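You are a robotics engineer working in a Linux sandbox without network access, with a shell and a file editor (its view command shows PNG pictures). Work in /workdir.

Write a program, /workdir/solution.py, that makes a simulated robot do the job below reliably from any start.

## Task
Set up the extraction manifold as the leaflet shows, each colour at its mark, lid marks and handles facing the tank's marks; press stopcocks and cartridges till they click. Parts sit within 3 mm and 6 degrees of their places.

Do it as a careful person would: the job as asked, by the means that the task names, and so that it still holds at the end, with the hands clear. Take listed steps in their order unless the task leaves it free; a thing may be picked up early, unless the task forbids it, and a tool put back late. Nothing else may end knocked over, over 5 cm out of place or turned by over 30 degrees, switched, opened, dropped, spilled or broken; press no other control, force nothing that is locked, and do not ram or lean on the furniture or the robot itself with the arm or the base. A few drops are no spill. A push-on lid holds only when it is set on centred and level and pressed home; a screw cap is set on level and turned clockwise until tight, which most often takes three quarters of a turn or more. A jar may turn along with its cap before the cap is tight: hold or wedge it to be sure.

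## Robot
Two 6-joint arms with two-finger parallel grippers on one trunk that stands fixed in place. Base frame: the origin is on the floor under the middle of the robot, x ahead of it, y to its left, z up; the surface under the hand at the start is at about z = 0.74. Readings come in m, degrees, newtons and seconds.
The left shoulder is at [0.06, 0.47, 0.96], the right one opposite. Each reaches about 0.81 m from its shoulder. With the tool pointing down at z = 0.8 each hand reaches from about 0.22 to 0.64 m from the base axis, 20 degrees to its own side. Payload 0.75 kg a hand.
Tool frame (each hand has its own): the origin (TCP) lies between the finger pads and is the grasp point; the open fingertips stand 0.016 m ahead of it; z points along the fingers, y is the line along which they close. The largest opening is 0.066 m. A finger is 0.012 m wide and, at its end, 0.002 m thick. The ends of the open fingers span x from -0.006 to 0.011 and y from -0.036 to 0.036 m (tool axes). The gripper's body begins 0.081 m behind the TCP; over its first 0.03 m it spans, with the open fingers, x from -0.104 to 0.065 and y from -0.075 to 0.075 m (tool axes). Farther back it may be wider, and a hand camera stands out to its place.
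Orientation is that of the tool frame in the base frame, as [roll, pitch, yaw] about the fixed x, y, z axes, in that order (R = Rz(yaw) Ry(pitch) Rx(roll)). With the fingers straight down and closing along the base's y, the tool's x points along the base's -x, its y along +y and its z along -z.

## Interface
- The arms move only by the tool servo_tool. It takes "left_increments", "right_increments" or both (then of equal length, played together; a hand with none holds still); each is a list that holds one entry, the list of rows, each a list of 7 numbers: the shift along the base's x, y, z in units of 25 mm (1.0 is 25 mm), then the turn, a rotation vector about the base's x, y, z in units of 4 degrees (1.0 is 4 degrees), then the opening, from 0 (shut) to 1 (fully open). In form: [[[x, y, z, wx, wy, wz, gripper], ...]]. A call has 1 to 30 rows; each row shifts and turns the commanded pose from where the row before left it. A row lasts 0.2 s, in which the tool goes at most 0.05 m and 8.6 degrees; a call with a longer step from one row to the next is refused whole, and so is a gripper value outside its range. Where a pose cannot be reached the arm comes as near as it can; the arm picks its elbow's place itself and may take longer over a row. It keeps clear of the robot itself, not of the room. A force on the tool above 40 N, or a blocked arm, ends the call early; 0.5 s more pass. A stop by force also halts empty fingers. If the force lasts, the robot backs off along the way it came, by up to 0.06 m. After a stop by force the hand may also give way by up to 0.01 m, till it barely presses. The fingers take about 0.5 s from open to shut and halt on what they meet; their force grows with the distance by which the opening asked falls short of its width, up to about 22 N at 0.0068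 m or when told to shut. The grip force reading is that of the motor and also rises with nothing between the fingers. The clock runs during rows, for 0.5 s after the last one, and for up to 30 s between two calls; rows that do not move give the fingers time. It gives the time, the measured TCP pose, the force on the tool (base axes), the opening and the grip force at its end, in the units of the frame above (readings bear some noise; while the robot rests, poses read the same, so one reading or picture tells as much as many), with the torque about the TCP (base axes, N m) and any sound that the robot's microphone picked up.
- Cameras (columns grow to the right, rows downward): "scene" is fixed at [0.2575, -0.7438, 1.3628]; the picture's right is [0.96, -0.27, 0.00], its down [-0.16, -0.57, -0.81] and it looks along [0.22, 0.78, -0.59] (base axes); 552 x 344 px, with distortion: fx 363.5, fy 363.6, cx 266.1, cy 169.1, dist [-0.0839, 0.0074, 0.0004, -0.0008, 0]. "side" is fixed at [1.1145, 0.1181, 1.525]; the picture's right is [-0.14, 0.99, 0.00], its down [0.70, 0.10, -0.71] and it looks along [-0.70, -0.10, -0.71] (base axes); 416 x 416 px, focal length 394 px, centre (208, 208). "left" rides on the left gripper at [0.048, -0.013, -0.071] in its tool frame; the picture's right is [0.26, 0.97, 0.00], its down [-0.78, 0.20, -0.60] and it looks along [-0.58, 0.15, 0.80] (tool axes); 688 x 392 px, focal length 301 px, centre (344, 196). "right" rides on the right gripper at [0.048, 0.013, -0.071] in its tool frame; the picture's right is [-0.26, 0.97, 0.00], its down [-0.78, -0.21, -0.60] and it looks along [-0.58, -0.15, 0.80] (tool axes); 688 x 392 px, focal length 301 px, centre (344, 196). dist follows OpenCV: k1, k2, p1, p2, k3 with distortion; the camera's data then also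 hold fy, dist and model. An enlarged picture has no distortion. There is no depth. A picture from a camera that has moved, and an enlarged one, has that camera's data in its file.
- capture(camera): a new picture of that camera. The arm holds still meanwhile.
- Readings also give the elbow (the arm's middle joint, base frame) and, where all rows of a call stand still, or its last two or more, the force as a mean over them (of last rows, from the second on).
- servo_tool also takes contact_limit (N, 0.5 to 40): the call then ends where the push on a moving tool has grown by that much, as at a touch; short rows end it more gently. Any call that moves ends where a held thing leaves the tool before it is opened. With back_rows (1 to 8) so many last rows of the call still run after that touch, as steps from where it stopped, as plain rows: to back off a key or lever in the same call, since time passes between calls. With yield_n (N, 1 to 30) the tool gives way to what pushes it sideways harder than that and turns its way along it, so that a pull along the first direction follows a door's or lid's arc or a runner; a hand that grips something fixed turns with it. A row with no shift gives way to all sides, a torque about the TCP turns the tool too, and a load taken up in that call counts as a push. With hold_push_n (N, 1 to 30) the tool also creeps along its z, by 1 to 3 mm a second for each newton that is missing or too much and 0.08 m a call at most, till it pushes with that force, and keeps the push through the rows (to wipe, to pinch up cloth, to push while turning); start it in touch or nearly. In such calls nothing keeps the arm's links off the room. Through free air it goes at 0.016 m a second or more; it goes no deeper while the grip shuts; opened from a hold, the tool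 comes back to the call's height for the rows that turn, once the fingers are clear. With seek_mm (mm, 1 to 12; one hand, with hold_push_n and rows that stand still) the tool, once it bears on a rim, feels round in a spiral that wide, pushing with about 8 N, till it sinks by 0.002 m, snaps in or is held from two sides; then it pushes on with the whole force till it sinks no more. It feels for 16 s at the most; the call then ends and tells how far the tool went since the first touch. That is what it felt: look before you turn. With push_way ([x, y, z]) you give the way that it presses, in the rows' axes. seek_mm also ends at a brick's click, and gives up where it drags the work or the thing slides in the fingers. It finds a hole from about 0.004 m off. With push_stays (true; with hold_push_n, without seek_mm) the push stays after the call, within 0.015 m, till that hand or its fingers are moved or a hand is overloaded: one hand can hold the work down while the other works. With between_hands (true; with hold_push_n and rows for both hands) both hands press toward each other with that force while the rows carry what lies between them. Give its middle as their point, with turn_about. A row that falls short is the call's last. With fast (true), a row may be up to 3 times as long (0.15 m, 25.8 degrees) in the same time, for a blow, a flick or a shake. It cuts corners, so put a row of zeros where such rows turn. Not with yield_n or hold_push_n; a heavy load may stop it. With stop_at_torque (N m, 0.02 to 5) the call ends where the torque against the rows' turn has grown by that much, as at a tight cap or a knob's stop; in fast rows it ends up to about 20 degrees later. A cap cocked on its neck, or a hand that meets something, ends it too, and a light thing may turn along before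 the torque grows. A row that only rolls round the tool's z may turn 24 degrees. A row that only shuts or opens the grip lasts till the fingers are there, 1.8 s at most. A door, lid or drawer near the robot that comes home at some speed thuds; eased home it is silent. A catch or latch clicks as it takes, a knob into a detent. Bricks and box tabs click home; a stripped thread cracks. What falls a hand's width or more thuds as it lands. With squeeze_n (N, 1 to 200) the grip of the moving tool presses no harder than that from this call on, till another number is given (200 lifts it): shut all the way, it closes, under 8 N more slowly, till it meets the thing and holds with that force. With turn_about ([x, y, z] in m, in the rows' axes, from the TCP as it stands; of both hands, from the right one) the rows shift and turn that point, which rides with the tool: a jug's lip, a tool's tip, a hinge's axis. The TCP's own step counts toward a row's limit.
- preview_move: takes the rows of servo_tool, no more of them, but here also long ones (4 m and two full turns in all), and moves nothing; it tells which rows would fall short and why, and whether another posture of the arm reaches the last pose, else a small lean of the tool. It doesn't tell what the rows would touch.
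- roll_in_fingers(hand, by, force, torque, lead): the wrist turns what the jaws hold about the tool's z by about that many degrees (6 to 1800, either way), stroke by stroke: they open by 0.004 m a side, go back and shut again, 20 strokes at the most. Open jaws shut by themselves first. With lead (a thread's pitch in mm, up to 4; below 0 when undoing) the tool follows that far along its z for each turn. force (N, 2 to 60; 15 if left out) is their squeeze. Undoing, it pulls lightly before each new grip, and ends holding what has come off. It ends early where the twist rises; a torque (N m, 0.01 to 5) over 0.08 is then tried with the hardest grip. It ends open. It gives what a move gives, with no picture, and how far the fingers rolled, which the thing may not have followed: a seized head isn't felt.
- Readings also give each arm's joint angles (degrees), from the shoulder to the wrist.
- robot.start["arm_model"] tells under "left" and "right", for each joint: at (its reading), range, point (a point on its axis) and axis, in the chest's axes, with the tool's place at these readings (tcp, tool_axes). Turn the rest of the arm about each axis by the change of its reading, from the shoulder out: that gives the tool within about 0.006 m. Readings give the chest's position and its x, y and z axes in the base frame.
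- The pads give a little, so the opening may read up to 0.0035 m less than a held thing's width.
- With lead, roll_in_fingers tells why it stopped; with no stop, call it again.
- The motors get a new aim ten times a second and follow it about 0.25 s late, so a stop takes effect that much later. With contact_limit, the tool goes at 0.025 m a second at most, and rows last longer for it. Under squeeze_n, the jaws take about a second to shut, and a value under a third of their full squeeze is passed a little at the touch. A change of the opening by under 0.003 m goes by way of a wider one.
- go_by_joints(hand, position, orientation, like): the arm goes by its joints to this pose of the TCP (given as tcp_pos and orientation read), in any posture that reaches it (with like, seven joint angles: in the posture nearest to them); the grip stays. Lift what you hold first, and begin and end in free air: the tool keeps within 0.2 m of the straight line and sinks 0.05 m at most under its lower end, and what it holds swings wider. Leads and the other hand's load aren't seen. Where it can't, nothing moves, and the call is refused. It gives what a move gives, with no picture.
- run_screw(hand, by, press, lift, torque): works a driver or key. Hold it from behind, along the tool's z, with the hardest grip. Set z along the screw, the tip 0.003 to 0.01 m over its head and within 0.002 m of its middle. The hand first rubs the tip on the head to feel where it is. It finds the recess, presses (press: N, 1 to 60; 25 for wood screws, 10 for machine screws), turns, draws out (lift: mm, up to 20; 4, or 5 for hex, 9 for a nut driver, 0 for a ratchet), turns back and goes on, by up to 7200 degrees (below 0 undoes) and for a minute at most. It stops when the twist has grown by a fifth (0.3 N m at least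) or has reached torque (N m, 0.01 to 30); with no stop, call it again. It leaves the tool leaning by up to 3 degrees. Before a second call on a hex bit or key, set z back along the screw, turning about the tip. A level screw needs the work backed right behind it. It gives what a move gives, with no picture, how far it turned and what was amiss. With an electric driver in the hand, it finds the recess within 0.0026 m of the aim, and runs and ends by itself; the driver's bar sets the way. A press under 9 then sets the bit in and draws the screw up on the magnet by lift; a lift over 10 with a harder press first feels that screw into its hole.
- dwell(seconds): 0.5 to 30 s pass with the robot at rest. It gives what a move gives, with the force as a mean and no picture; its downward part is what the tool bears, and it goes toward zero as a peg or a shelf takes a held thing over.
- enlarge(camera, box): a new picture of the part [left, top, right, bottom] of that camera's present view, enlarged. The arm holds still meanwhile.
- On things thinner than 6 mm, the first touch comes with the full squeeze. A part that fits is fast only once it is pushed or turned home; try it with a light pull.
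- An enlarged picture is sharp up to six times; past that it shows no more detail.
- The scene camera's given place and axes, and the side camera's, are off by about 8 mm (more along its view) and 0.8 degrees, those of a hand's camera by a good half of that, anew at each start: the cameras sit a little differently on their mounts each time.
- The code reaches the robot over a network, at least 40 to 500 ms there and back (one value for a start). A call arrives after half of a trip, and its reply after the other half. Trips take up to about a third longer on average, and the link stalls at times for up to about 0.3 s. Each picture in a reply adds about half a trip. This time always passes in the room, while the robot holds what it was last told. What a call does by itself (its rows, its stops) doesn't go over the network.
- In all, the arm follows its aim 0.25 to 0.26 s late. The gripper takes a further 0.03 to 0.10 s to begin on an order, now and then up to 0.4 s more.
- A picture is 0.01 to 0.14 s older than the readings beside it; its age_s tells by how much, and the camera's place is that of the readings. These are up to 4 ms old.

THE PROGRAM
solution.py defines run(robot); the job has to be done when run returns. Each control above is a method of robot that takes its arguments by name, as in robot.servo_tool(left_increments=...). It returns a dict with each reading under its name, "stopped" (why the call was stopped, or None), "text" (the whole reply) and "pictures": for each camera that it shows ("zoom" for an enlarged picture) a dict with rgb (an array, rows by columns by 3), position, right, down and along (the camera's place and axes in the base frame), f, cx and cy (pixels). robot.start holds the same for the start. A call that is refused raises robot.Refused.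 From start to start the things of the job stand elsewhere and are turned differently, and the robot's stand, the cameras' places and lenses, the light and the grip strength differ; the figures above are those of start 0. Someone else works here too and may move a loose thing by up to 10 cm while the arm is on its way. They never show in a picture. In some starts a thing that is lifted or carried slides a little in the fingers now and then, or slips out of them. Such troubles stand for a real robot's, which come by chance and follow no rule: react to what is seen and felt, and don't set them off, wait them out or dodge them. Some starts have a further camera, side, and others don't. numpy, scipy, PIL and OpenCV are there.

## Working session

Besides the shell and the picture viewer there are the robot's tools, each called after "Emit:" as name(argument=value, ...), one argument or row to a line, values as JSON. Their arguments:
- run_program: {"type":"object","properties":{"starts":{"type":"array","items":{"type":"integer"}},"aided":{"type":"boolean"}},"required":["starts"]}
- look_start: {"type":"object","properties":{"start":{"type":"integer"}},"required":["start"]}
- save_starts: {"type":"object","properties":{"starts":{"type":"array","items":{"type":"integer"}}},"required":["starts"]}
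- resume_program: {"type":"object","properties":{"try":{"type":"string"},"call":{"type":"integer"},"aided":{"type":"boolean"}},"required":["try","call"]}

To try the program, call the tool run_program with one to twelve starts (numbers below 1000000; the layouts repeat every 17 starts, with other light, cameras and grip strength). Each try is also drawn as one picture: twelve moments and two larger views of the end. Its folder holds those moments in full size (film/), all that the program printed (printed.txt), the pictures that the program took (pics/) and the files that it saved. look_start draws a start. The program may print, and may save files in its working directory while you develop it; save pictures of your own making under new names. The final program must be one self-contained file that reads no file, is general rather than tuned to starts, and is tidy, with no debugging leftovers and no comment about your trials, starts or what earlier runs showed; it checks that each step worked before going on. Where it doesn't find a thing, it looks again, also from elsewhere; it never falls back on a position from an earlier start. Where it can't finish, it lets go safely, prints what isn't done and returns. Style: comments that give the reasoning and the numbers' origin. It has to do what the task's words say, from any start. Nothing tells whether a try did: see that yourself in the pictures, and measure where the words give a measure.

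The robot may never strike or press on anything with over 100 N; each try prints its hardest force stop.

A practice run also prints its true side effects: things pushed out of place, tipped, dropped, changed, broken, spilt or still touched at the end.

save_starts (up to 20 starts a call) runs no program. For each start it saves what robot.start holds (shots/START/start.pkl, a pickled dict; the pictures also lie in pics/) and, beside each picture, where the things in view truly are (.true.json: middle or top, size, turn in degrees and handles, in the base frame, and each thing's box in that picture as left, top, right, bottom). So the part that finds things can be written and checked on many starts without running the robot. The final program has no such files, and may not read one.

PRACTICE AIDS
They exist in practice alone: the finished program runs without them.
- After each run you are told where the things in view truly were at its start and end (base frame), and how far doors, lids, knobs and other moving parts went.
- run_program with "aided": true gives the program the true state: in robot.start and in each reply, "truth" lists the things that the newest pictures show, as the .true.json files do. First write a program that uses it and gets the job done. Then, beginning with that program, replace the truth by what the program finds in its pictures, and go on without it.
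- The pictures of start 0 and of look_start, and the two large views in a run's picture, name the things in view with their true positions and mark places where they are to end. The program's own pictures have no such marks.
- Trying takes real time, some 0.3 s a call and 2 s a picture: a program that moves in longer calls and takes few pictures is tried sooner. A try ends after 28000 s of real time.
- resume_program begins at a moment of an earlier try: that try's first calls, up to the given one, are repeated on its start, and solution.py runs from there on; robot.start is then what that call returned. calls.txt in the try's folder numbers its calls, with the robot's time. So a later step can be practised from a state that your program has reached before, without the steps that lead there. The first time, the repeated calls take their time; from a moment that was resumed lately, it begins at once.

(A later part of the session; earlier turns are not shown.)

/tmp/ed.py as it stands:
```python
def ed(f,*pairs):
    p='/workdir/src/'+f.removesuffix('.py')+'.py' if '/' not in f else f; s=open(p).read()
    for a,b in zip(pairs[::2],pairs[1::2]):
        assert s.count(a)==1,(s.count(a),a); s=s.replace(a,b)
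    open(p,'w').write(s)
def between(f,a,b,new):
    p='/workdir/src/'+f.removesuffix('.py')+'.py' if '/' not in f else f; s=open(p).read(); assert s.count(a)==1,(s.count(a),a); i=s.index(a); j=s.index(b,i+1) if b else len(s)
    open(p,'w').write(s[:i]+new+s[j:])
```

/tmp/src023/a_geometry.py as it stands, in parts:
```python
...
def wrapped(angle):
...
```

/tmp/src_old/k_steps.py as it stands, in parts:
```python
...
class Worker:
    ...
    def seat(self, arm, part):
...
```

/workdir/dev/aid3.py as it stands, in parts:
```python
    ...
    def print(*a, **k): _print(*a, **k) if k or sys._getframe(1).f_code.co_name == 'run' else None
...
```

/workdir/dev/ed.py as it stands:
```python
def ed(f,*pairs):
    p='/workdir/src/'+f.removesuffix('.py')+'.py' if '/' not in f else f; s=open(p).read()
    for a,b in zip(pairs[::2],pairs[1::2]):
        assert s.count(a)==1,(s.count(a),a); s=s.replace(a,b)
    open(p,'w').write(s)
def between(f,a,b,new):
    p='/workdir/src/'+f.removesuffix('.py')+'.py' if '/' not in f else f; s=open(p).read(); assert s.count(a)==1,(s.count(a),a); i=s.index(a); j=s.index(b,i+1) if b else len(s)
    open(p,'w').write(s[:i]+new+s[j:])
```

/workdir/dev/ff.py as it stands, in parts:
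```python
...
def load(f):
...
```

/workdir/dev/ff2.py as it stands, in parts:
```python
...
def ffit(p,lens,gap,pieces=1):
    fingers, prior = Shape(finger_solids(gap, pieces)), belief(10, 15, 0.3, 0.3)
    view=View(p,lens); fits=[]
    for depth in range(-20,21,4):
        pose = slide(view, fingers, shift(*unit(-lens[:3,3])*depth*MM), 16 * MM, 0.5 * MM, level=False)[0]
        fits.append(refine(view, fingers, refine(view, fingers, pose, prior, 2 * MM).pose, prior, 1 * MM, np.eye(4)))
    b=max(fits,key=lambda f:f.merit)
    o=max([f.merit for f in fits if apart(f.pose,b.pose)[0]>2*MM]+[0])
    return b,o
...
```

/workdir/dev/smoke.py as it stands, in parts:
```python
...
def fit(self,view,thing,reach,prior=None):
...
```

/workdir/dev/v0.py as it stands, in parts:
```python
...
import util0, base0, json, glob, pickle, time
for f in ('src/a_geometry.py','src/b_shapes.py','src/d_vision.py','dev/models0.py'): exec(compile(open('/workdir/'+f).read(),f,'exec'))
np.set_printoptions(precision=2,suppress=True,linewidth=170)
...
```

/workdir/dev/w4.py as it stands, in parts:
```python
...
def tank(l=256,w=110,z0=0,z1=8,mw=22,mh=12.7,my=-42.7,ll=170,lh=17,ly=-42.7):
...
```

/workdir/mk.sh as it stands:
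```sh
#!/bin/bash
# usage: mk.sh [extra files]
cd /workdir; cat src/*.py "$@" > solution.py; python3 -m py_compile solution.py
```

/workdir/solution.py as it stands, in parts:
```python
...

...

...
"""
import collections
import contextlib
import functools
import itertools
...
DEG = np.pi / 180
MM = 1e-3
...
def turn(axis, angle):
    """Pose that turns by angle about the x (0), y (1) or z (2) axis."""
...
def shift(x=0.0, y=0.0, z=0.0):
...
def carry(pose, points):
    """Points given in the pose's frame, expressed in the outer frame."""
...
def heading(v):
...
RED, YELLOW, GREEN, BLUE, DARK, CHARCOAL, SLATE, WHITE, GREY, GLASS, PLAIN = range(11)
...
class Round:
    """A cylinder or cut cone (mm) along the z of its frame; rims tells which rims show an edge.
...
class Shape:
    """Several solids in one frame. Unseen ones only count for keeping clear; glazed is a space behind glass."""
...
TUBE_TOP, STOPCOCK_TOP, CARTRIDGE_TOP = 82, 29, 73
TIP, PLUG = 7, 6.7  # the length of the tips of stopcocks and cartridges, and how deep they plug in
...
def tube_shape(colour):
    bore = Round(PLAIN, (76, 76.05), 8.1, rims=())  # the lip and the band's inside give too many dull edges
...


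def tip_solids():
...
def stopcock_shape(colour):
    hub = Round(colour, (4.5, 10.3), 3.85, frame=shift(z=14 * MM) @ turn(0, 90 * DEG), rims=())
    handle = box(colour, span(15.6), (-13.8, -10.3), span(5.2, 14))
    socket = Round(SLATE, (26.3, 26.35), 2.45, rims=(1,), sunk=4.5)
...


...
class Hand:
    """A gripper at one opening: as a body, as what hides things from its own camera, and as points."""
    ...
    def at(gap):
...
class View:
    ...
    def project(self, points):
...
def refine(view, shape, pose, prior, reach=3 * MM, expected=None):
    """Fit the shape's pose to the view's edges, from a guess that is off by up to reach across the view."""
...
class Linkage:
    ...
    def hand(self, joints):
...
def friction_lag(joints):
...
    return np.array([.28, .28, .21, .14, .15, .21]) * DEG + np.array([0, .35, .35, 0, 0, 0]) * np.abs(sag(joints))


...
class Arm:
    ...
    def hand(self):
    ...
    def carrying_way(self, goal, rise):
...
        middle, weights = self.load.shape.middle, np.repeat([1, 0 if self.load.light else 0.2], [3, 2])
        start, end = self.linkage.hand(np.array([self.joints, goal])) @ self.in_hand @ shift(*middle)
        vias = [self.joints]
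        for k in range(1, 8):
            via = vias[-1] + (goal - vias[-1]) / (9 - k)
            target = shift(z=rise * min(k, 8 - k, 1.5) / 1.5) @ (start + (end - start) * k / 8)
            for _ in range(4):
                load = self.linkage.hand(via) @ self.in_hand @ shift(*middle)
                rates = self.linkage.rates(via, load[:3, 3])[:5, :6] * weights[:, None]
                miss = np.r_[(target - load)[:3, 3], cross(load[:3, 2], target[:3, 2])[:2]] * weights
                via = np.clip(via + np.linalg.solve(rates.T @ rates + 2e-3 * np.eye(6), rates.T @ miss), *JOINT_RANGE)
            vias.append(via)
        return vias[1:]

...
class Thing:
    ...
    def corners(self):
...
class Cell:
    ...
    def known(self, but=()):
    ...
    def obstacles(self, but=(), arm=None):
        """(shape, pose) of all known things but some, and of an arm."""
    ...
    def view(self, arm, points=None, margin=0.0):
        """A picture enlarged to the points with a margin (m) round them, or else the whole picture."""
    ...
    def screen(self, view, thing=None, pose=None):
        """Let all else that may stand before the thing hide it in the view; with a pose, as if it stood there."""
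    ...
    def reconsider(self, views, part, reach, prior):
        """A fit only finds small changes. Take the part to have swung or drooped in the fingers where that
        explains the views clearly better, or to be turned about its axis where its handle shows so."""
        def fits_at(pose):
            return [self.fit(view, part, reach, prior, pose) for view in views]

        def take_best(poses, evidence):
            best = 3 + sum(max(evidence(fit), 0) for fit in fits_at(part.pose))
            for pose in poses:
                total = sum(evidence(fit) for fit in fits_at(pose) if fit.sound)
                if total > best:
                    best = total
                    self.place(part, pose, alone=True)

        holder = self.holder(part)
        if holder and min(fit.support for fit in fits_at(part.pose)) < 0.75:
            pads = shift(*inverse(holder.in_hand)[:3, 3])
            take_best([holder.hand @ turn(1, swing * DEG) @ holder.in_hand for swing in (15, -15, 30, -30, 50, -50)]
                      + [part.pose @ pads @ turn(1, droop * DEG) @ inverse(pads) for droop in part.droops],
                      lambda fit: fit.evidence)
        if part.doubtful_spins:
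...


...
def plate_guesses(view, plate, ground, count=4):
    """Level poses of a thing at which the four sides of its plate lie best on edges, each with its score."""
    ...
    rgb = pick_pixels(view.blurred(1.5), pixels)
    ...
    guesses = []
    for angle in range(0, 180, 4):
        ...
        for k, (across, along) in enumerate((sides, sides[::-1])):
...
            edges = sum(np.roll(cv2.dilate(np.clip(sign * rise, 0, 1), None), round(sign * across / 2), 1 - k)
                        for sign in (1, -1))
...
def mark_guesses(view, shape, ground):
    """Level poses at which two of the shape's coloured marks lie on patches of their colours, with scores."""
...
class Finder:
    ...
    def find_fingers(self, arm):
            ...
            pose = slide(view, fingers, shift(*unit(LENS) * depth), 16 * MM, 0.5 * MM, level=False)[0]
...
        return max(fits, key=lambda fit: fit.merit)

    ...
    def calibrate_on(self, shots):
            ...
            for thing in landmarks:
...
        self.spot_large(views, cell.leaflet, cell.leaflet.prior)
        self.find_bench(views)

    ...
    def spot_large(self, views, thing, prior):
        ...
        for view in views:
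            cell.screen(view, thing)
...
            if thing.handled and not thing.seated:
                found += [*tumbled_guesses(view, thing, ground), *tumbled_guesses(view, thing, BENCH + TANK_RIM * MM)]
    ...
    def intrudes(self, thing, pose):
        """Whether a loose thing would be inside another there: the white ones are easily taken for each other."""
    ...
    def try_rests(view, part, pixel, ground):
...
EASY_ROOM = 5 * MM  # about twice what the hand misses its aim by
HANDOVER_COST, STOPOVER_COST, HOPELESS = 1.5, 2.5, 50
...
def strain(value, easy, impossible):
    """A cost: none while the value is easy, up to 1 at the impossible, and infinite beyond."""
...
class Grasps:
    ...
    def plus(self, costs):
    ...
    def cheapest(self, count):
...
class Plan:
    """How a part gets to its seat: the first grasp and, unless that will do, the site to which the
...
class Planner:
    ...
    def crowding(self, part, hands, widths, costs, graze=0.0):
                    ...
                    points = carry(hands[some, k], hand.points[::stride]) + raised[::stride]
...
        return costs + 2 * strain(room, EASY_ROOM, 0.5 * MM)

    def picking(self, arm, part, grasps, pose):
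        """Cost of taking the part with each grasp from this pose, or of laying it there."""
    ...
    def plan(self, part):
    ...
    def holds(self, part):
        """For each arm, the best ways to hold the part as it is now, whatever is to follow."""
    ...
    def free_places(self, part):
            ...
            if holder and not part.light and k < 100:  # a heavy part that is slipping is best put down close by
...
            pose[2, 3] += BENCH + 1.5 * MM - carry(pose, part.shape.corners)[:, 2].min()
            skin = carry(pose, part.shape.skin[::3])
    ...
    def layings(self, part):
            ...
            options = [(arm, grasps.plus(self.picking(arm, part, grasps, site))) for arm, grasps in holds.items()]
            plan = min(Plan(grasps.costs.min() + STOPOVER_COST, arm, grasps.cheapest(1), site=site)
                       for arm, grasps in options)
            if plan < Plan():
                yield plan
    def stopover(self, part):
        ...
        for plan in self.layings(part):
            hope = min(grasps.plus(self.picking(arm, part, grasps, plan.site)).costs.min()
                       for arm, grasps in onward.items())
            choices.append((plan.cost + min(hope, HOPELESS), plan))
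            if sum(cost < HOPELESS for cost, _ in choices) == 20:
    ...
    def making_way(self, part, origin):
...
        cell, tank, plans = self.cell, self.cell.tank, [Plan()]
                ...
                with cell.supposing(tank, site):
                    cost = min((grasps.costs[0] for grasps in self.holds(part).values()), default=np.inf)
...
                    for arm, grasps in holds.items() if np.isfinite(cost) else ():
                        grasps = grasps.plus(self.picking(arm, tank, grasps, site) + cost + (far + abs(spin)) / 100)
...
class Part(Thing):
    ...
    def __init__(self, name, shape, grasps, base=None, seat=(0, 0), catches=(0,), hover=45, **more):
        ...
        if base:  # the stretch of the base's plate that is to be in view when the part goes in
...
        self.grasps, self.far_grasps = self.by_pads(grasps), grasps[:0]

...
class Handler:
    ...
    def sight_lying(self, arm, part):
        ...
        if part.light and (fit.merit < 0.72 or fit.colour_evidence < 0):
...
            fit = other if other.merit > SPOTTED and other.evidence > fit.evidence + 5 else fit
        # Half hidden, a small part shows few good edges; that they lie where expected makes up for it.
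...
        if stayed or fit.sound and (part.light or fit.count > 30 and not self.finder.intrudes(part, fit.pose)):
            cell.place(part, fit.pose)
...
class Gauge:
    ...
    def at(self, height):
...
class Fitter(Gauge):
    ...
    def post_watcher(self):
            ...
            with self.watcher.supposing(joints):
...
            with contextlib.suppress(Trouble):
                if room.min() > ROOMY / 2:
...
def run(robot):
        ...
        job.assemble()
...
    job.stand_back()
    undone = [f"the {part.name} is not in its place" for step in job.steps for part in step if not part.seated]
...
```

```bash
cd /workdir/dev; cat > e_.py <<'EOF'
from ed import *
ed('a_geometry','''import collections
import contextlib
''','''"""Set up the extraction manifold: rack, tubes, lid, stopcocks and cartridges, in the leaflet's order.

The arms are soft and their readings are off by more than the parts' play, so all goes by the hands' cameras:

1. Both hands look round the bench. Models of the things are laid on the pictures' edges; that finds the
   things and calibrates the arms (Finder).
2. For each part a grasp is chosen with which it can be taken and seated, passing it from hand to hand or
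   laying it down on the way where needed (Planner, Handler).
3. Over its seat, both cameras measure the part against what it goes into. Stopcocks and cartridges are
   pressed till their clicks are heard, and the handles are turned to the marks (Fitter, Plugger).
4. Every step is checked by eye, ear or the grip's width. What has slipped or been moved is sought anew (Job).
"""
import collections
import contextlib
''','''def wrapped(angle):
    return (angle + np.pi) % (2 * np.pi) - np.pi


''','')
ed('c_models','''    return Shape([Round(GLASS, (0, 60), 8, rims=(0,)), Round(colour, (60, 76), 8.1), bore], [Round(PLAIN, (76, TUBE_TOP), 8)])
''','''    lip = Round(PLAIN, (76, TUBE_TOP), 8)
    return Shape([Round(GLASS, (0, 60), 8, rims=(0,)), Round(colour, (60, 76), 8.1), bore], [lip])
''','''    return Shape(tip_solids() + [Round(WHITE, (TIP, 20.5), 6.5), Round(WHITE, (20.5, STOPCOCK_TOP), 6), socket, hub, handle])
''','''    body = [Round(WHITE, (TIP, 20.5), 6.5), Round(WHITE, (20.5, STOPCOCK_TOP), 6)]
    return Shape(tip_solids() + body + [socket, hub, handle])
''')
ed('f_arm','''"""How far each joint comes to rest short of its aim: half the lost motion on reversing, which grows with the load."""''',
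'''"""How far each joint stops short of its aim: half the lost motion on reversing, which grows with the load."""''',
'''"""Joint angles that take the load toward the goal on a straight line, bowed up by rise; a heavy one stays level."""''',
'''"""Joint angles that take the load straight toward the goal, bowed up by rise; a heavy one stays level."""''')
ed('g_cell','''            take_best([part.pose @ turn(2, spin * DEG) for spin in part.doubtful_spins], lambda fit: fit.colour_evidence)
''','''            take_best(part.pose @ turn(2, np.array(part.doubtful_spins) * DEG), lambda fit: fit.colour_evidence)
''')
ed('h_find','''            rise = cv2.warpAffine(cv2.transform(slopes, frame[None, :2, k]), warp, (size, size), flags=cv2.INTER_NEAREST)
''','''            rise = cv2.transform(slopes, frame[None, :2, k])
            rise = cv2.warpAffine(rise, warp, (size, size), flags=cv2.INTER_NEAREST)
''','''            fits.append(refine(view, fingers, refine(view, fingers, pose, prior, 2 * MM).pose, prior, 1 * MM, np.eye(4)))
''','''            pose = refine(view, fingers, pose, prior, 2 * MM).pose
            fits.append(refine(view, fingers, pose, prior, 1 * MM, np.eye(4)))
''','''                thing.lost = not any(sighting.thing is thing for sighting in sightings) or self.intrudes(thing, thing.pose)
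''','''                seen = any(sighting.thing is thing for sighting in sightings)
                thing.lost = not seen or self.intrudes(thing, thing.pose)
''','''            found = plate_guesses(cell.screen(view, thing), thing.plate, ground) + mark_guesses(view, thing.shape, ground)
''','''            cell.screen(view, thing)
            found = plate_guesses(view, thing.plate, ground) + mark_guesses(view, thing.shape, ground)
''')
ed('i_plan','''                    room[some] = np.minimum(room[some], Cell.room(points, hand.radii[::stride], obstacles, most=EASY_ROOM))
''','''                    found = Cell.room(points, hand.radii[::stride], obstacles, most=EASY_ROOM)
                    room[some] = np.minimum(room[some], found)
''','''                pose = shift(*part.pose[:2, 3] + cell.random.normal(0, 2 * MM * k, 2)) @ turn(2, heading(part.pose[:3, 0]))
''','''                nearby = part.pose[:2, 3] + cell.random.normal(0, 2 * MM * k, 2)
                pose = shift(*nearby) @ turn(2, heading(part.pose[:3, 0]))
''','''            plan = min(Plan(grasps.costs.min() + STOPOVER_COST, arm, grasps.cheapest(1), site=site) for arm, grasps in options)
''','''            plan = min(Plan(grasps.costs.min() + STOPOVER_COST, arm, grasps.cheapest(1), site=site)
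                       for arm, grasps in options)
''','''            hope = min(grasps.plus(self.picking(arm, part, grasps, plan.site)).costs.min() for arm, grasps in onward.items())
''','''            hope = min(grasps.plus(self.picking(arm, part, grasps, plan.site)).costs.min()
                       for arm, grasps in onward.items())
''','''"""The best plan to slide the tank away from a part that it hems in, by under 5 cm and 30 degrees from its origin."""''',
'''"""The best plan to slide the tank off a part that it hems in, to within 5 cm and 30 degrees of its origin."""''',
'''                    cost = min((grasps.costs[0] for grasps in self.holds(part).values()), default=np.inf)
''','''                    cost = min((grasps.costs[0] for grasps in self.holds(part).values()), default=np.inf)
                    cost += 3 * strain(np.linalg.norm(tank.middle - carry(origin, tank.shape.middle)) / MM, 38, 48)
''')
ed('j_parts','''            self.surroundings = base.plate.corners.clip(*(self.seat[:3, 3] + [[-1], [1]] * np.r_[shape.half[0] + 0.02, 1, 1]))
''','''            stretch = np.r_[shape.half[0] + 20 * MM, 1, 1]
            self.surroundings = base.plate.corners.clip(self.seat[:3, 3] - stretch, self.seat[:3, 3] + stretch)
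''')
ed('k_steps','''            other = self.finder.try_rests(view, part, view.project(carry(part.pose, part.tint))[0], part.corners[:, 2].min())
''','''            pixel = view.project(carry(part.pose, part.tint))[0]
            other = self.finder.try_rests(view, part, pixel, part.corners[:, 2].min())
''','''        stayed = part.light and fit.merit > 0.35 and np.linalg.norm(carry(fit.pose, part.shape.middle) - part.middle) < 4 * MM
''','''        moved = np.linalg.norm(carry(fit.pose, part.shape.middle) - part.middle)
        stayed = part.light and fit.merit > 0.35 and moved < 4 * MM
''')
ed('l_fit','''                room = cell.room(carry(hands, Hand.at(arm.gap).points), 7 * MM, cell.obstacles(cell.known(), self.watcher))
''','''                obstacles = cell.obstacles(cell.known(), self.watcher)
            room = cell.room(carry(hands, Hand.at(arm.gap).points), 7 * MM, obstacles)
''')
ed('m_job','''    except (Trouble, robot.Refused) as trouble:
        print(f"Stopped: {trouble}")
''','''    except Exception as trouble:  # whatever it was, the hands are still to let go and stand clear
        print(f"Stopped: {trouble!r}")
''')
EOF
python3 e_.py; cd ..; ./mk.sh; grep -cE '^.{121,}$' solution.py; cd dev; (OPENBLAS_NUM_THREADS=1 python3 smoke.py 2 | tail -3 | cut -c1-300) & OPENBLAS_NUM_THREADS=1 python3 smoke.py 15 | tail -3 | cut -c1-300; wait; cd ..; ./mk.sh; tail -18 solution.py; cp solution.py /workdir/dev/plain_027.py
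```

```text
0
rr2.0 rr0.8 rt0.9 rt-0.3 yt1.5 yt0.2 gt1.5 gt0.1 bt2.2 bt2.0 bt-0.9 ll1.3 ll0.1 rs2.2 rs2.0 rs-0.9 ys2.2 ys2.1 ys-0.8 gs2.2 gs2.1 gs-0.8 bsinf SLIDE 2.3701329848529795 (-1,z99 l20) [-28.19  10.26   0.     0.    -0.   -22.  ] 8
bs3.5 bs2.3 bs-0.8 rc0.6 rc-0.8 yc0.8 yc-0.2 gc0.5 gc-0.5 bc0.6 bc-0.5 bs1.5 bs-1.0 The manifold is set up.
2 [255, 171] 51
rr4.2 rr4.2 rr1.7 rr0.3 rt2.3 rt2.0 rt-0.9 yt2.2 yt2.2 yt-0.6 gt1.5 gt0.0 bt2.3 bt1.1 ll4.1 ll4.1 ll1.3 ll0.3 rs2.0 rs-0.8 ys1.7 ys0.3 gs2.3 gs2.3 gs-0.5 bs1.5 bs-0.0 rc1.2 rc-0.0 yc0.8 yc-0.3 ys1.6 ys-1.0 gc0.6 gc-0.5 bc0.6 bc-0.5 The manifold is set up.
15 [268, 176] 86
            with contextlib.suppress(Trouble):
                if arm.load:
                    self.recover(arm.load, give_up=True)
                self.cell.park(arm)


def run(robot):
    job = Job(robot)
    try:
        job.assemble()
    except Exception as trouble:  # whatever it was, the hands are still to let go and stand clear
        print(f"Stopped: {trouble!r}")
    job.stand_back()
    undone = [f"the {part.name} is not in its place" for step in job.steps for part in step if not part.seated]
    undone += ["a stopcock or cartridge has not clicked"] * (job.cell.missing_clicks > 0)
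    undone += [f"the {part.name}'s handle is askew" for part in job.cell.stopcocks
               if part.seated and abs(part.spin) > 6 * DEG]
    print("Not done: " + "; ".join(undone) if undone else "The manifold is set up.")
```

Emit:
run_program(
  starts=[102,103,104,105,106,107,108,109,110,111],
)

```text
start 102: the program ran to its end; ended at 713 s after 374 calls; force stops 0; side effects: none; picture: runs/027_start102/film.png
truly, at the start (base frame, m): glass manifold tank middle [0.476, 0.067, 0.795], turned 7.0 degrees; white tube rack middle [0.509, 0.307, 0.793], turned -90.0 degrees; manifold lid middle [0.607, 0.3, 0.768], turned -90.0 degrees; red collection tube middle [0.45, 0.274, 0.789], turned -90.0 degrees; yellow collection tube middle [0.45, 0.378, 0.789], turned -90.0 degrees; green collection tube middle [0.45, 0.222, 0.789], turned -90.0 degrees; blue collection tube middle [0.45, 0.326, 0.789], turned -90.0 degrees; red stopcock middle [0.699, -0.186, 0.75], turned 176.0 degrees; red extraction cartridge middle [0.529, -0.052, 0.749], turned -178.0 degrees; yellow stopcock middle [0.381, -0.149, 0.75], turned -25.0 degrees; yellow extraction cartridge middle [0.485, -0.076, 0.749], turned -47.0 degrees; green stopcock middle [0.692, -0.292, 0.75], turned 136.0 degrees; green extraction cartridge middle [0.684, -0.257, 0.749], turned -88.0 degrees; blue stopcock middle [0.43, -0.364, 0.75], turned 57.0 degrees; blue extraction cartridge middle [0.62, -0.134, 0.749], turned -179.0 degrees; manifold tube board middle [0.525, 0.3, 0.756], turned -90.0 degrees
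truly, at the end (base frame, m): glass manifold tank middle [0.476, 0.067, 0.795], turned 8.0 degrees; white tube rack middle [0.461, 0.064, 0.801], turned -172.0 degrees; manifold lid middle [0.526, 0.168, 0.768], turned 1.0 degrees; red collection tube middle [0.403, 0.056, 0.801], turned -130.0 degrees; yellow collection tube middle [0.442, 0.061, 0.801], turned -139.0 degrees; green collection tube middle [0.481, 0.066, 0.801], turned -128.0 degrees; blue collection tube middle [0.521, 0.072, 0.801], turned -137.0 degrees; red stopcock middle [0.699, -0.186, 0.75], turned 176.0 degrees; red extraction cartridge middle [0.529, -0.052, 0.749], turned -178.0 degrees; yellow stopcock middle [0.381, -0.149, 0.75], turned -25.0 degrees; yellow extraction cartridge middle [0.485, -0.076, 0.749], turned -47.0 degrees; green stopcock middle [0.692, -0.292, 0.75], turned 136.0 degrees; green extraction cartridge middle [0.684, -0.257, 0.749], turned -88.0 degrees; blue stopcock middle [0.43, -0.364, 0.75], turned 57.0 degrees; blue extraction cartridge middle [0.62, -0.134, 0.749], turned -179.0 degrees; manifold cartridge board middle [0.539, -0.347, 0.759], turned -89.0 degrees
lid: the left arm was stopped: stopped in row 11 (left hand): the held thing left the tool; the commanded pose is now the measured one
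lid: there is no way to take the lid to its place
lid: there is no way to take the lid to its place
lid: there is no way to take the lid to its place
lid: there is no way to take the lid to its place
lid: there is no way to take the lid to its place
lid: there is no way to take the lid to its place
lid: there is no way to take the lid to its place
lid: there is no way to take the lid to its place
lid: there is no way to take the lid to its place
lid: there is no way to take the lid to its place
lid: there is no way to take the lid to its place
lid: there is no way to take the lid to its place
lid: there is no way to take the lid to its place
lid: there is no way to take the lid to its place
lid: there is no way to take the lid to its place
lid: there is no way to take the lid to its place
lid: there is no way to take the lid to its place
Not done: the lid is not in its place; the red stopcock is not in its place; the yellow stopcock is not in its place; the green stopcock is not in its place; the blue stopcock is not in its place; the red cartridge is not in its place; the yellow cartridge is not in its place; the green cartridge is not in its place; the blue cartridge is not in its place

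start 103: the program ran to its end; ended at 2794 s after 1446 calls; force stops 0; side effects: none; picture: runs/027_start103/film.png
truly, at the start (base frame, m): glass manifold tank middle [0.475, -0.016, 0.795], turned -77.0 degrees; white tube rack middle [0.425, 0.3, 0.793], turned -90.0 degrees; manifold lid middle [0.507, 0.3, 0.768], turned -90.0 degrees; red collection tube middle [0.35, 0.274, 0.789], turned -90.0 degrees; yellow collection tube middle [0.35, 0.378, 0.789], turned -90.0 degrees; green collection tube middle [0.35, 0.222, 0.789], turned -90.0 degrees; blue collection tube middle [0.35, 0.326, 0.789], turned -90.0 degrees; red stopcock middle [0.298, -0.365, 0.75], turned -105.0 degrees; red extraction cartridge middle [0.55, -0.309, 0.749], turned 164.0 degrees; yellow stopcock middle [0.612, -0.103, 0.75], turned 145.0 degrees; yellow extraction cartridge middle [0.496, -0.404, 0.756], turned -162.0 degrees; green stopcock middle [0.454, -0.275, 0.757], turned 96.0 degrees; green extraction cartridge middle [0.319, -0.084, 0.749], turned 146.0 degrees; blue stopcock middle [0.259, -0.334, 0.75], turned -126.0 degrees; blue extraction cartridge middle [0.339, 0.013, 0.749], turned -162.0 degrees; manifold tube board middle [0.425, 0.3, 0.756], turned -90.0 degrees
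truly, at the end (base frame, m): glass manifold tank middle [0.475, -0.016, 0.795], turned -77.0 degrees; white tube rack middle [0.469, 0.001, 0.801], turned -77.0 degrees; manifold lid middle [0.472, -0.001, 0.849], turned -77.0 degrees; red collection tube middle [0.457, 0.059, 0.801], turned -50.0 degrees; yellow collection tube middle [0.464, 0.02, 0.801], turned -93.0 degrees; green collection tube middle [0.375, -0.133, 0.748], turned -141.0 degrees; blue collection tube middle [0.482, -0.058, 0.801], turned 145.0 degrees; red stopcock middle [0.455, 0.056, 0.877], turned -77.0 degrees; red extraction cartridge middle [0.458, 0.057, 0.921], turned -66.0 degrees; yellow stopcock middle [0.464, 0.017, 0.877], turned -76.0 degrees; yellow extraction cartridge middle [0.467, 0.019, 0.921], turned 4.0 degrees; green stopcock middle [0.473, -0.022, 0.877], turned -77.0 degrees; green extraction cartridge middle [0.474, -0.019, 0.796], turned -43.0 degrees; blue stopcock middle [0.482, -0.061, 0.878], turned -76.0 degrees; blue extraction cartridge middle [0.486, -0.06, 0.922], turned 71.0 degrees; manifold cartridge board middle [0.427, -0.315, 0.759], turned -95.0 degrees
green cartridge: the green cartridge is not where it was thought to be
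green cartridge: the left hand is blocked
green cartridge: the green cartridge has slipped in the fingers
green cartridge: the green cartridge has slipped in the fingers
green cartridge: the fingers missed the green cartridge
green cartridge: the left hand is blocked
green cartridge: the left hand is blocked
green cartridge: the left hand is blocked
green cartridge: the green cartridge has slipped in the fingers
green cartridge: the left hand is blocked
green cartridge: the left hand is blocked
green cartridge: the left hand is blocked
green cartridge: the right hand is blocked
green cartridge: the green cartridge has slipped in the fingers
green cartridge: the right hand is blocked
Not done: the green cartridge is not in its place

start 104: the program ran to its end; ended at 1429 s after 768 calls; force stops 0; side effects: none; picture: runs/027_start104/film.png
truly, at the start (base frame, m): glass manifold tank middle [0.51, -0.06, 0.795], turned -94.0 degrees; white tube rack middle [0.326, 0.319, 0.79], turned -86.0 degrees; manifold lid middle [0.557, 0.25, 0.768], turned -90.0 degrees; red collection tube middle [0.4, 0.224, 0.789], turned -90.0 degrees; yellow collection tube middle [0.4, 0.328, 0.789], turned -90.0 degrees; green collection tube middle [0.4, 0.172, 0.789], turned -90.0 degrees; blue collection tube middle [0.4, 0.276, 0.789], turned -90.0 degrees; red stopcock middle [0.297, -0.219, 0.75], turned -119.0 degrees; red extraction cartridge middle [0.607, -0.314, 0.749], turned -1.0 degrees; yellow stopcock middle [0.419, -0.061, 0.75], turned 61.0 degrees; yellow extraction cartridge middle [0.49, -0.267, 0.757], turned 126.0 degrees; green stopcock middle [0.295, -0.36, 0.75], turned -62.0 degrees; green extraction cartridge middle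 [0.582, -0.361, 0.752], turned -92.0 degrees; blue stopcock middle [0.603, -0.041, 0.75], turned -159.0 degrees; blue extraction cartridge middle [0.326, -0.299, 0.749], turned 45.0 degrees; manifold tube board middle [0.475, 0.25, 0.756], turned -90.0 degrees
truly, at the end (base frame, m): glass manifold tank middle [0.478, -0.052, 0.795], turned -115.0 degrees; white tube rack middle [0.487, -0.036, 0.801], turned 65.0 degrees; manifold lid middle [0.485, -0.038, 0.848], turned -115.0 degrees; red collection tube middle [0.512, 0.019, 0.801], turned -67.0 degrees; yellow collection tube middle [0.496, -0.018, 0.801], turned -37.0 degrees; green collection tube middle [0.478, -0.054, 0.801], turned -179.0 degrees; blue collection tube middle [0.462, -0.09, 0.801], turned -178.0 degrees; red stopcock middle [0.507, 0.018, 0.877], turned -113.0 degrees; red extraction cartridge middle [0.511, 0.016, 0.921], turned 137.0 degrees; yellow stopcock middle [0.49, -0.018, 0.877], turned -115.0 degrees; yellow extraction cartridge middle [0.494, -0.02, 0.921], turned 90.0 degrees; green stopcock middle [0.473, -0.055, 0.877], turned -113.0 degrees; green extraction cartridge middle [0.477, -0.056, 0.921], turned 122.0 degrees; blue stopcock middle [0.456, -0.091, 0.877], turned -116.0 degrees; blue extraction cartridge middle [0.459, -0.093, 0.921], turned 59.0 degrees; manifold cartridge board middle [0.476, -0.352, 0.759], turned -92.0 degrees
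rack: the left arm does not reach
The manifold is set up.

start 105: the program ran to its end; ended at 1591 s after 835 calls; force stops 0; side effects: none; picture: runs/027_start105/film.png
truly, at the start (base frame, m): glass manifold tank middle [0.57, -0.05, 0.795], turned -90.0 degrees; white tube rack middle [0.449, 0.02, 0.789], turned -79.0 degrees; manifold lid middle [0.607, 0.25, 0.768], turned -90.0 degrees; red collection tube middle [0.45, 0.224, 0.789], turned -90.0 degrees; yellow collection tube middle [0.45, 0.328, 0.789], turned -90.0 degrees; green collection tube middle [0.45, 0.172, 0.789], turned -90.0 degrees; blue collection tube middle [0.45, 0.276, 0.789], turned -90.0 degrees; red stopcock middle [0.52, -0.48, 0.75], turned -11.0 degrees; red extraction cartridge middle [0.69, -0.156, 0.749], turned -166.0 degrees; yellow stopcock middle [0.568, -0.507, 0.75], turned -51.0 degrees; yellow extraction cartridge middle [0.407, -0.305, 0.749], turned -133.0 degrees; green stopcock middle [0.639, -0.453, 0.75], turned -90.0 degrees; green extraction cartridge middle [0.606, -0.249, 0.756], turned 27.0 degrees; blue stopcock middle [0.628, -0.388, 0.747], turned 138.0 degrees; blue extraction cartridge middle [0.426, -0.438, 0.749], turned -169.0 degrees; manifold tube board middle [0.525, 0.25, 0.756], turned -90.0 degrees
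truly, at the end (base frame, m): glass manifold tank middle [0.544, -0.043, 0.795], turned -102.0 degrees; white tube rack middle [0.547, -0.027, 0.801], turned -103.0 degrees; manifold lid middle [0.548, -0.028, 0.848], turned -102.0 degrees; red collection tube middle [0.561, 0.033, 0.801], turned -71.0 degrees; yellow collection tube middle [0.552, -0.008, 0.801], turned 122.0 degrees; green collection tube middle [0.543, -0.046, 0.801], turned -166.0 degrees; blue collection tube middle [0.533, -0.085, 0.801], turned -166.0 degrees; red stopcock middle [0.557, 0.032, 0.877], turned -104.0 degrees; red extraction cartridge middle [0.561, 0.031, 0.921], turned 137.0 degrees; yellow stopcock middle [0.549, -0.008, 0.877], turned -101.0 degrees; yellow extraction cartridge middle [0.552, -0.008, 0.921], turned 132.0 degrees; green stopcock middle [0.54, -0.047, 0.877], turned -101.0 degrees; green extraction cartridge middle [0.544, -0.047, 0.921], turned 89.0 degrees; blue stopcock middle [0.532, -0.086, 0.877], turned -101.0 degrees; blue extraction cartridge middle [0.535, -0.086, 0.921], turned -123.0 degrees; manifold cartridge board middle [0.525, -0.36, 0.759], turned -90.0 degrees
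rack: the right hand is blocked
The manifold is set up.

start 106: the program ran to its end; ended at 1241 s after 675 calls; force stops 0; side effects: none; picture: runs/027_start106/film.png
truly, at the start (base frame, m): glass manifold tank middle [0.439, 0.084, 0.795], turned 6.0 degrees; white tube rack middle [0.337, 0.35, 0.791], turned 92.0 degrees; manifold lid middle [0.557, 0.35, 0.768], turned -90.0 degrees; red collection tube middle [0.4, 0.324, 0.789], turned -90.0 degrees; yellow collection tube middle [0.4, 0.428, 0.789], turned -90.0 degrees; green collection tube middle [0.4, 0.272, 0.789], turned -90.0 degrees; blue collection tube middle [0.4, 0.376, 0.789], turned -90.0 degrees; red stopcock middle [0.499, -0.038, 0.75], turned -33.0 degrees; red extraction cartridge middle [0.537, -0.389, 0.749], turned -104.0 degrees; yellow stopcock middle [0.637, -0.114, 0.75], turned 15.0 degrees; yellow extraction cartridge middle [0.426, -0.099, 0.749], turned 29.0 degrees; green stopcock middle [0.391, -0.389, 0.75], turned 119.0 degrees; green extraction cartridge middle [0.465, -0.387, 0.753], turned -179.0 degrees; blue stopcock middle [0.566, -0.206, 0.75], turned -84.0 degrees; blue extraction cartridge middle [0.37, -0.202, 0.752], turned 135.0 degrees; manifold tube board middle [0.475, 0.35, 0.756], turned -90.0 degrees
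truly, at the end (base frame, m): glass manifold tank middle [0.439, 0.084, 0.795], turned 6.0 degrees; white tube rack middle [0.423, 0.082, 0.801], turned 5.0 degrees; manifold lid middle [0.422, 0.082, 0.848], turned 6.0 degrees; red collection tube middle [0.362, 0.078, 0.801], turned -144.0 degrees; yellow collection tube middle [0.403, 0.081, 0.801], turned -160.0 degrees; green collection tube middle [0.444, 0.084, 0.801], turned -132.0 degrees; blue collection tube middle [0.483, 0.088, 0.801], turned -142.0 degrees; red stopcock middle [0.363, 0.072, 0.877], turned 6.0 degrees; red extraction cartridge middle [0.362, 0.076, 0.921], turned 94.0 degrees; yellow stopcock middle [0.403, 0.076, 0.877], turned 6.0 degrees; yellow extraction cartridge middle [0.402, 0.08, 0.921], turned -157.0 degrees; green stopcock middle [0.443, 0.08, 0.877], turned 9.0 degrees; green extraction cartridge middle [0.442, 0.085, 0.921], turned 174.0 degrees; blue stopcock middle [0.482, 0.084, 0.877], turned 7.0 degrees; blue extraction cartridge middle [0.481, 0.088, 0.921], turned 165.0 degrees; manifold tube board middle [0.475, 0.35, 0.756], turned -90.0 degrees
The manifold is set up.

start 107: the program ran to its end; ended at 1456 s after 726 calls; force stops 0; side effects: none; picture: runs/027_start107/film.png
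truly, at the start (base frame, m): glass manifold tank middle [0.586, 0.041, 0.795], turned -97.0 degrees; white tube rack middle [0.525, 0.35, 0.793], turned -90.0 degrees; manifold lid middle [0.607, 0.35, 0.768], turned -90.0 degrees; red collection tube middle [0.45, 0.324, 0.789], turned -90.0 degrees; yellow collection tube middle [0.45, 0.428, 0.789], turned -90.0 degrees; green collection tube middle [0.45, 0.272, 0.789], turned -90.0 degrees; blue collection tube middle [0.45, 0.376, 0.789], turned -90.0 degrees; red stopcock middle [0.623, -0.385, 0.75], turned -129.0 degrees; red extraction cartridge middle [0.644, -0.291, 0.749], turned 96.0 degrees; yellow stopcock middle [0.62, -0.223, 0.751], turned -59.0 degrees; yellow extraction cartridge middle [0.628, -0.144, 0.749], turned 43.0 degrees; green stopcock middle [0.408, -0.043, 0.75], turned -161.0 degrees; green extraction cartridge middle [0.631, -0.329, 0.752], turned -118.0 degrees; blue stopcock middle [0.363, -0.328, 0.75], turned -39.0 degrees; blue extraction cartridge middle [0.455, -0.104, 0.749], turned -64.0 degrees; manifold cartridge board middle [0.521, -0.258, 0.759], turned -90.0 degrees
truly, at the end (base frame, m): glass manifold tank middle [0.586, 0.041, 0.795], turned -97.0 degrees; white tube rack middle [0.588, 0.058, 0.801], turned -97.0 degrees; manifold lid middle [0.589, 0.057, 0.848], turned -98.0 degrees; red collection tube middle [0.595, 0.118, 0.801], turned -53.0 degrees; yellow collection tube middle [0.589, 0.078, 0.801], turned -70.0 degrees; green collection tube middle [0.585, 0.039, 0.801], turned 19.0 degrees; blue collection tube middle [0.58, -0.001, 0.801], turned 161.0 degrees; red stopcock middle [0.593, 0.117, 0.877], turned -97.0 degrees; red extraction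 cartridge middle [0.597, 0.116, 0.921], turned -59.0 degrees; yellow stopcock middle [0.588, 0.077, 0.877], turned -99.0 degrees; yellow extraction cartridge middle [0.591, 0.077, 0.921], turned -48.0 degrees; green stopcock middle [0.582, 0.038, 0.877], turned -96.0 degrees; green extraction cartridge middle [0.586, 0.037, 0.921], turned 147.0 degrees; blue stopcock middle [0.577, -0.002, 0.877], turned -97.0 degrees; blue extraction cartridge middle [0.581, -0.003, 0.921], turned 93.0 degrees; manifold tube board middle [0.525, 0.35, 0.756], turned -90.0 degrees
rack: the left arm does not reach
yellow stopcock: the left hand is blocked
The manifold is set up.

start 108: the program ran to its end; ended at 1292 s after 652 calls; force stops 0; side effects: none; picture: runs/027_start108/film.png
truly, at the start (base frame, m): glass manifold tank middle [0.436, 0.009, 0.795], turned -13.0 degrees; white tube rack middle [0.425, 0.3, 0.793], turned -90.0 degrees; manifold lid middle [0.507, 0.3, 0.768], turned -90.0 degrees; red collection tube middle [0.35, 0.274, 0.789], turned -90.0 degrees; yellow collection tube middle [0.35, 0.378, 0.789], turned -90.0 degrees; green collection tube middle [0.35, 0.222, 0.789], turned -90.0 degrees; blue collection tube middle [0.35, 0.326, 0.789], turned -90.0 degrees; red stopcock middle [0.303, -0.198, 0.75], turned 0.0 degrees; red extraction cartridge middle [0.529, -0.335, 0.749], turned -13.0 degrees; yellow stopcock middle [0.296, -0.401, 0.75], turned -113.0 degrees; yellow extraction cartridge middle [0.357, -0.154, 0.749], turned 21.0 degrees; green stopcock middle [0.53, -0.094, 0.75], turned -158.0 degrees; green extraction cartridge middle [0.596, -0.145, 0.749], turned -4.0 degrees; blue stopcock middle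 [0.546, -0.203, 0.75], turned 110.0 degrees; blue extraction cartridge middle [0.484, -0.458, 0.749], turned -20.0 degrees; manifold tube board middle [0.425, 0.3, 0.756], turned -90.0 degrees
truly, at the end (base frame, m): glass manifold tank middle [0.436, 0.009, 0.795], turned -13.0 degrees; white tube rack middle [0.421, 0.013, 0.801], turned 166.0 degrees; manifold lid middle [0.42, 0.012, 0.848], turned -13.0 degrees; red collection tube middle [0.362, 0.027, 0.801], turned -150.0 degrees; yellow collection tube middle [0.401, 0.018, 0.801], turned -161.0 degrees; green collection tube middle [0.44, 0.008, 0.801], turned -133.0 degrees; blue collection tube middle [0.479, -0.002, 0.801], turned -178.0 degrees; red stopcock middle [0.361, 0.021, 0.877], turned -12.0 degrees; red extraction cartridge middle [0.361, 0.025, 0.921], turned -142.0 degrees; yellow stopcock middle [0.4, 0.013, 0.877], turned -14.0 degrees; yellow extraction cartridge middle [0.4, 0.016, 0.921], turned -143.0 degrees; green stopcock middle [0.439, 0.004, 0.877], turned -13.0 degrees; green extraction cartridge middle [0.439, 0.007, 0.921], turned 178.0 degrees; blue stopcock middle [0.478, -0.005, 0.877], turned -12.0 degrees; blue extraction cartridge middle [0.478, -0.001, 0.921], turned 159.0 degrees; manifold cartridge board middle [0.425, -0.31, 0.759], turned -90.0 degrees
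The manifold is set up.

start 109: the program ran to its end; ended at 1227 s after 673 calls; force stops 0; side effects: none; picture: runs/027_start109/film.png
truly, at the start (base frame, m): glass manifold tank middle [0.411, -0.06, 0.795], turned -87.0 degrees; white tube rack middle [0.445, 0.311, 0.793], turned -91.0 degrees; manifold lid middle [0.557, 0.25, 0.768], turned -90.0 degrees; red collection tube middle [0.4, 0.224, 0.789], turned -90.0 degrees; yellow collection tube middle [0.4, 0.328, 0.789], turned -90.0 degrees; green collection tube middle [0.4, 0.172, 0.789], turned -90.0 degrees; blue collection tube middle [0.4, 0.276, 0.789], turned -90.0 degrees; red stopcock middle [0.342, -0.322, 0.75], turned 109.0 degrees; red extraction cartridge middle [0.641, -0.365, 0.749], turned -155.0 degrees; yellow stopcock middle [0.47, -0.22, 0.75], turned -105.0 degrees; yellow extraction cartridge middle [0.308, -0.238, 0.749], turned 126.0 degrees; green stopcock middle [0.534, -0.256, 0.75], turned -8.0 degrees; green extraction cartridge middle [0.343, -0.45, 0.749], turned -61.0 degrees; blue stopcock middle [0.517, -0.033, 0.75], turned 47.0 degrees; blue extraction cartridge middle [0.37, -0.293, 0.749], turned -6.0 degrees; manifold cartridge board middle [0.492, -0.399, 0.759], turned -87.0 degrees
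truly, at the end (base frame, m): glass manifold tank middle [0.411, -0.06, 0.795], turned -87.0 degrees; white tube rack middle [0.408, -0.042, 0.801], turned -87.0 degrees; manifold lid middle [0.41, -0.044, 0.848], turned -87.0 degrees; red collection tube middle [0.405, 0.018, 0.801], turned -76.0 degrees; yellow collection tube middle [0.408, -0.022, 0.801], turned -56.0 degrees; blue collection tube middle [0.411, -0.103, 0.801], turned -56.0 degrees; red stopcock middle [0.403, 0.016, 0.877], turned -86.0 degrees; red extraction cartridge middle [0.407, 0.016, 0.921], turned -145.0 degrees; yellow stopcock middle [0.405, -0.024, 0.877], turned -88.0 degrees; yellow extraction cartridge middle [0.409, -0.024, 0.921], turned 91.0 degrees; green stopcock middle [0.407, -0.064, 0.877], turned -87.0 degrees; green extraction cartridge middle [0.411, -0.064, 0.921], turned 92.0 degrees; blue stopcock middle [0.409, -0.104, 0.877], turned -88.0 degrees; blue extraction cartridge middle [0.413, -0.104, 0.921], turned 114.0 degrees; manifold cartridge board middle [0.492, -0.399, 0.759], turned -87.0 degrees; manifold tube board middle [0.475, 0.25, 0.756], turned -90.0 degrees
The manifold is set up.

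start 110: the program ran to its end; ended at 1703 s after 803 calls; force stops 0; side effects: none; picture: runs/027_start110/film.png
truly, at the start (base frame, m): glass manifold tank middle [0.429, -0.098, 0.795], turned -21.0 degrees; white tube rack middle [0.475, 0.25, 0.793], turned -90.0 degrees; manifold lid middle [0.557, 0.25, 0.768], turned -90.0 degrees; red collection tube middle [0.4, 0.224, 0.789], turned -90.0 degrees; yellow collection tube middle [0.4, 0.328, 0.789], turned -90.0 degrees; green collection tube middle [0.4, 0.172, 0.789], turned -90.0 degrees; blue collection tube middle [0.4, 0.276, 0.789], turned -90.0 degrees; red stopcock middle [0.458, -0.493, 0.75], turned 104.0 degrees; red extraction cartridge middle [0.492, -0.408, 0.757], turned 16.0 degrees; yellow stopcock middle [0.405, -0.386, 0.757], turned 144.0 degrees; yellow extraction cartridge middle [0.59, -0.28, 0.749], turned -155.0 degrees; green stopcock middle [0.491, -0.512, 0.75], turned -25.0 degrees; green extraction cartridge middle [0.621, -0.32, 0.749], turned 105.0 degrees; blue stopcock middle [0.377, -0.439, 0.75], turned 146.0 degrees; blue extraction cartridge middle [0.327, -0.238, 0.749], turned 6.0 degrees; manifold cartridge board middle [0.475, -0.36, 0.759], turned -90.0 degrees
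truly, at the end (base frame, m): glass manifold tank middle [0.429, -0.098, 0.795], turned -21.0 degrees; white tube rack middle [0.416, -0.091, 0.801], turned 159.0 degrees; manifold lid middle [0.413, -0.092, 0.848], turned -21.0 degrees; red collection tube middle [0.36, -0.069, 0.801], turned -136.0 degrees; yellow collection tube middle [0.398, -0.085, 0.801], turned -2.0 degrees; green collection tube middle [0.435, -0.098, 0.801], turned -85.0 degrees; blue collection tube middle [0.472, -0.113, 0.801], turned -86.0 degrees; red stopcock middle [0.356, -0.074, 0.877], turned -20.0 degrees; red extraction cartridge middle [0.357, -0.071, 0.921], turned 42.0 degrees; yellow stopcock middle [0.393, -0.089, 0.877], turned -22.0 degrees; yellow extraction cartridge middle [0.394, -0.085, 0.921], turned -129.0 degrees; green stopcock middle [0.43, -0.103, 0.877], turned -22.0 degrees; green extraction cartridge middle [0.431, -0.1, 0.921], turned -176.0 degrees; blue stopcock middle [0.467, -0.118, 0.877], turned -22.0 degrees; blue extraction cartridge middle [0.468, -0.114, 0.921], turned 140.0 degrees; manifold cartridge board middle [0.475, -0.36, 0.759], turned -90.0 degrees
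lid: the left arm was stopped: stopped in row 8 (left hand): the held thing left the tool; the commanded pose is now the measured one
The manifold is set up.

start 111: the program ran to its end; ended at 2317 s after 1305 calls; force stops 0; side effects: spe cartridge red on the floor; picture: runs/027_start111/film.png
truly, at the start (base frame, m): glass manifold tank middle [0.528, 0.039, 0.795], turned -84.0 degrees; white tube rack middle [0.381, 0.076, 0.785], turned 69.0 degrees; manifold lid middle [0.557, 0.35, 0.768], turned -90.0 degrees; red collection tube middle [0.4, 0.324, 0.789], turned -90.0 degrees; yellow collection tube middle [0.4, 0.428, 0.789], turned -90.0 degrees; green collection tube middle [0.4, 0.272, 0.789], turned -90.0 degrees; blue collection tube middle [0.4, 0.376, 0.789], turned -90.0 degrees; red stopcock middle [0.523, -0.138, 0.749], turned -70.0 degrees; red extraction cartridge middle [0.307, -0.146, 0.749], turned 101.0 degrees; yellow stopcock middle [0.482, -0.188, 0.757], turned -29.0 degrees; yellow extraction cartridge middle [0.409, -0.423, 0.749], turned -122.0 degrees; green stopcock middle [0.58, -0.21, 0.75], turned 180.0 degrees; green extraction cartridge middle [0.34, -0.278, 0.749], turned -133.0 degrees; blue stopcock middle [0.361, -0.326, 0.75], turned 139.0 degrees; blue extraction cartridge middle [0.358, -0.128, 0.749], turned 41.0 degrees; manifold cartridge board middle [0.475, -0.26, 0.759], turned -90.0 degrees
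truly, at the end (base frame, m): glass manifold tank middle [0.541, 0.065, 0.795], turned -85.0 degrees; white tube rack middle [0.539, 0.079, 0.801], turned 95.0 degrees; manifold lid middle [0.54, 0.082, 0.848], turned -85.0 degrees; red collection tube middle [0.533, 0.14, 0.801], turned -74.0 degrees; yellow collection tube middle [0.537, 0.1, 0.801], turned -101.0 degrees; green collection tube middle [0.54, 0.06, 0.801], turned 8.0 degrees; blue collection tube middle [0.544, 0.019, 0.801], turned -26.0 degrees; red stopcock middle [0.531, 0.141, 0.877], turned -83.0 degrees; red extraction cartridge middle [0.233, -0.262, 0.009], turned 99.0 degrees; yellow stopcock middle [0.535, 0.102, 0.877], turned -85.0 degrees; yellow extraction cartridge middle [0.538, 0.102, 0.921], turned -87.0 degrees; green stopcock middle [0.538, 0.062, 0.877], turned -83.0 degrees; green extraction cartridge middle [0.542, 0.062, 0.921], turned -58.0 degrees; blue stopcock middle [0.542, 0.022, 0.877], turned -85.0 degrees; blue extraction cartridge middle [0.545, 0.022, 0.921], turned 91.0 degrees; manifold tube board middle [0.475, 0.35, 0.756], turned -90.0 degrees
red stopcock: the right hand is blocked
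red stopcock: the left hand is blocked
red cartridge: the red stopcock has come out
red stopcock: the fingers missed the red stopcock
red stopcock: the fingers missed the red stopcock
blue cartridge: the blue cartridge is not where it was thought to be
blue cartridge: the blue cartridge is not where it was thought to be
blue cartridge: the right hand is blocked
red cartridge: the red cartridge is not where it was thought to be
Not done: the red cartridge is not in its place
```

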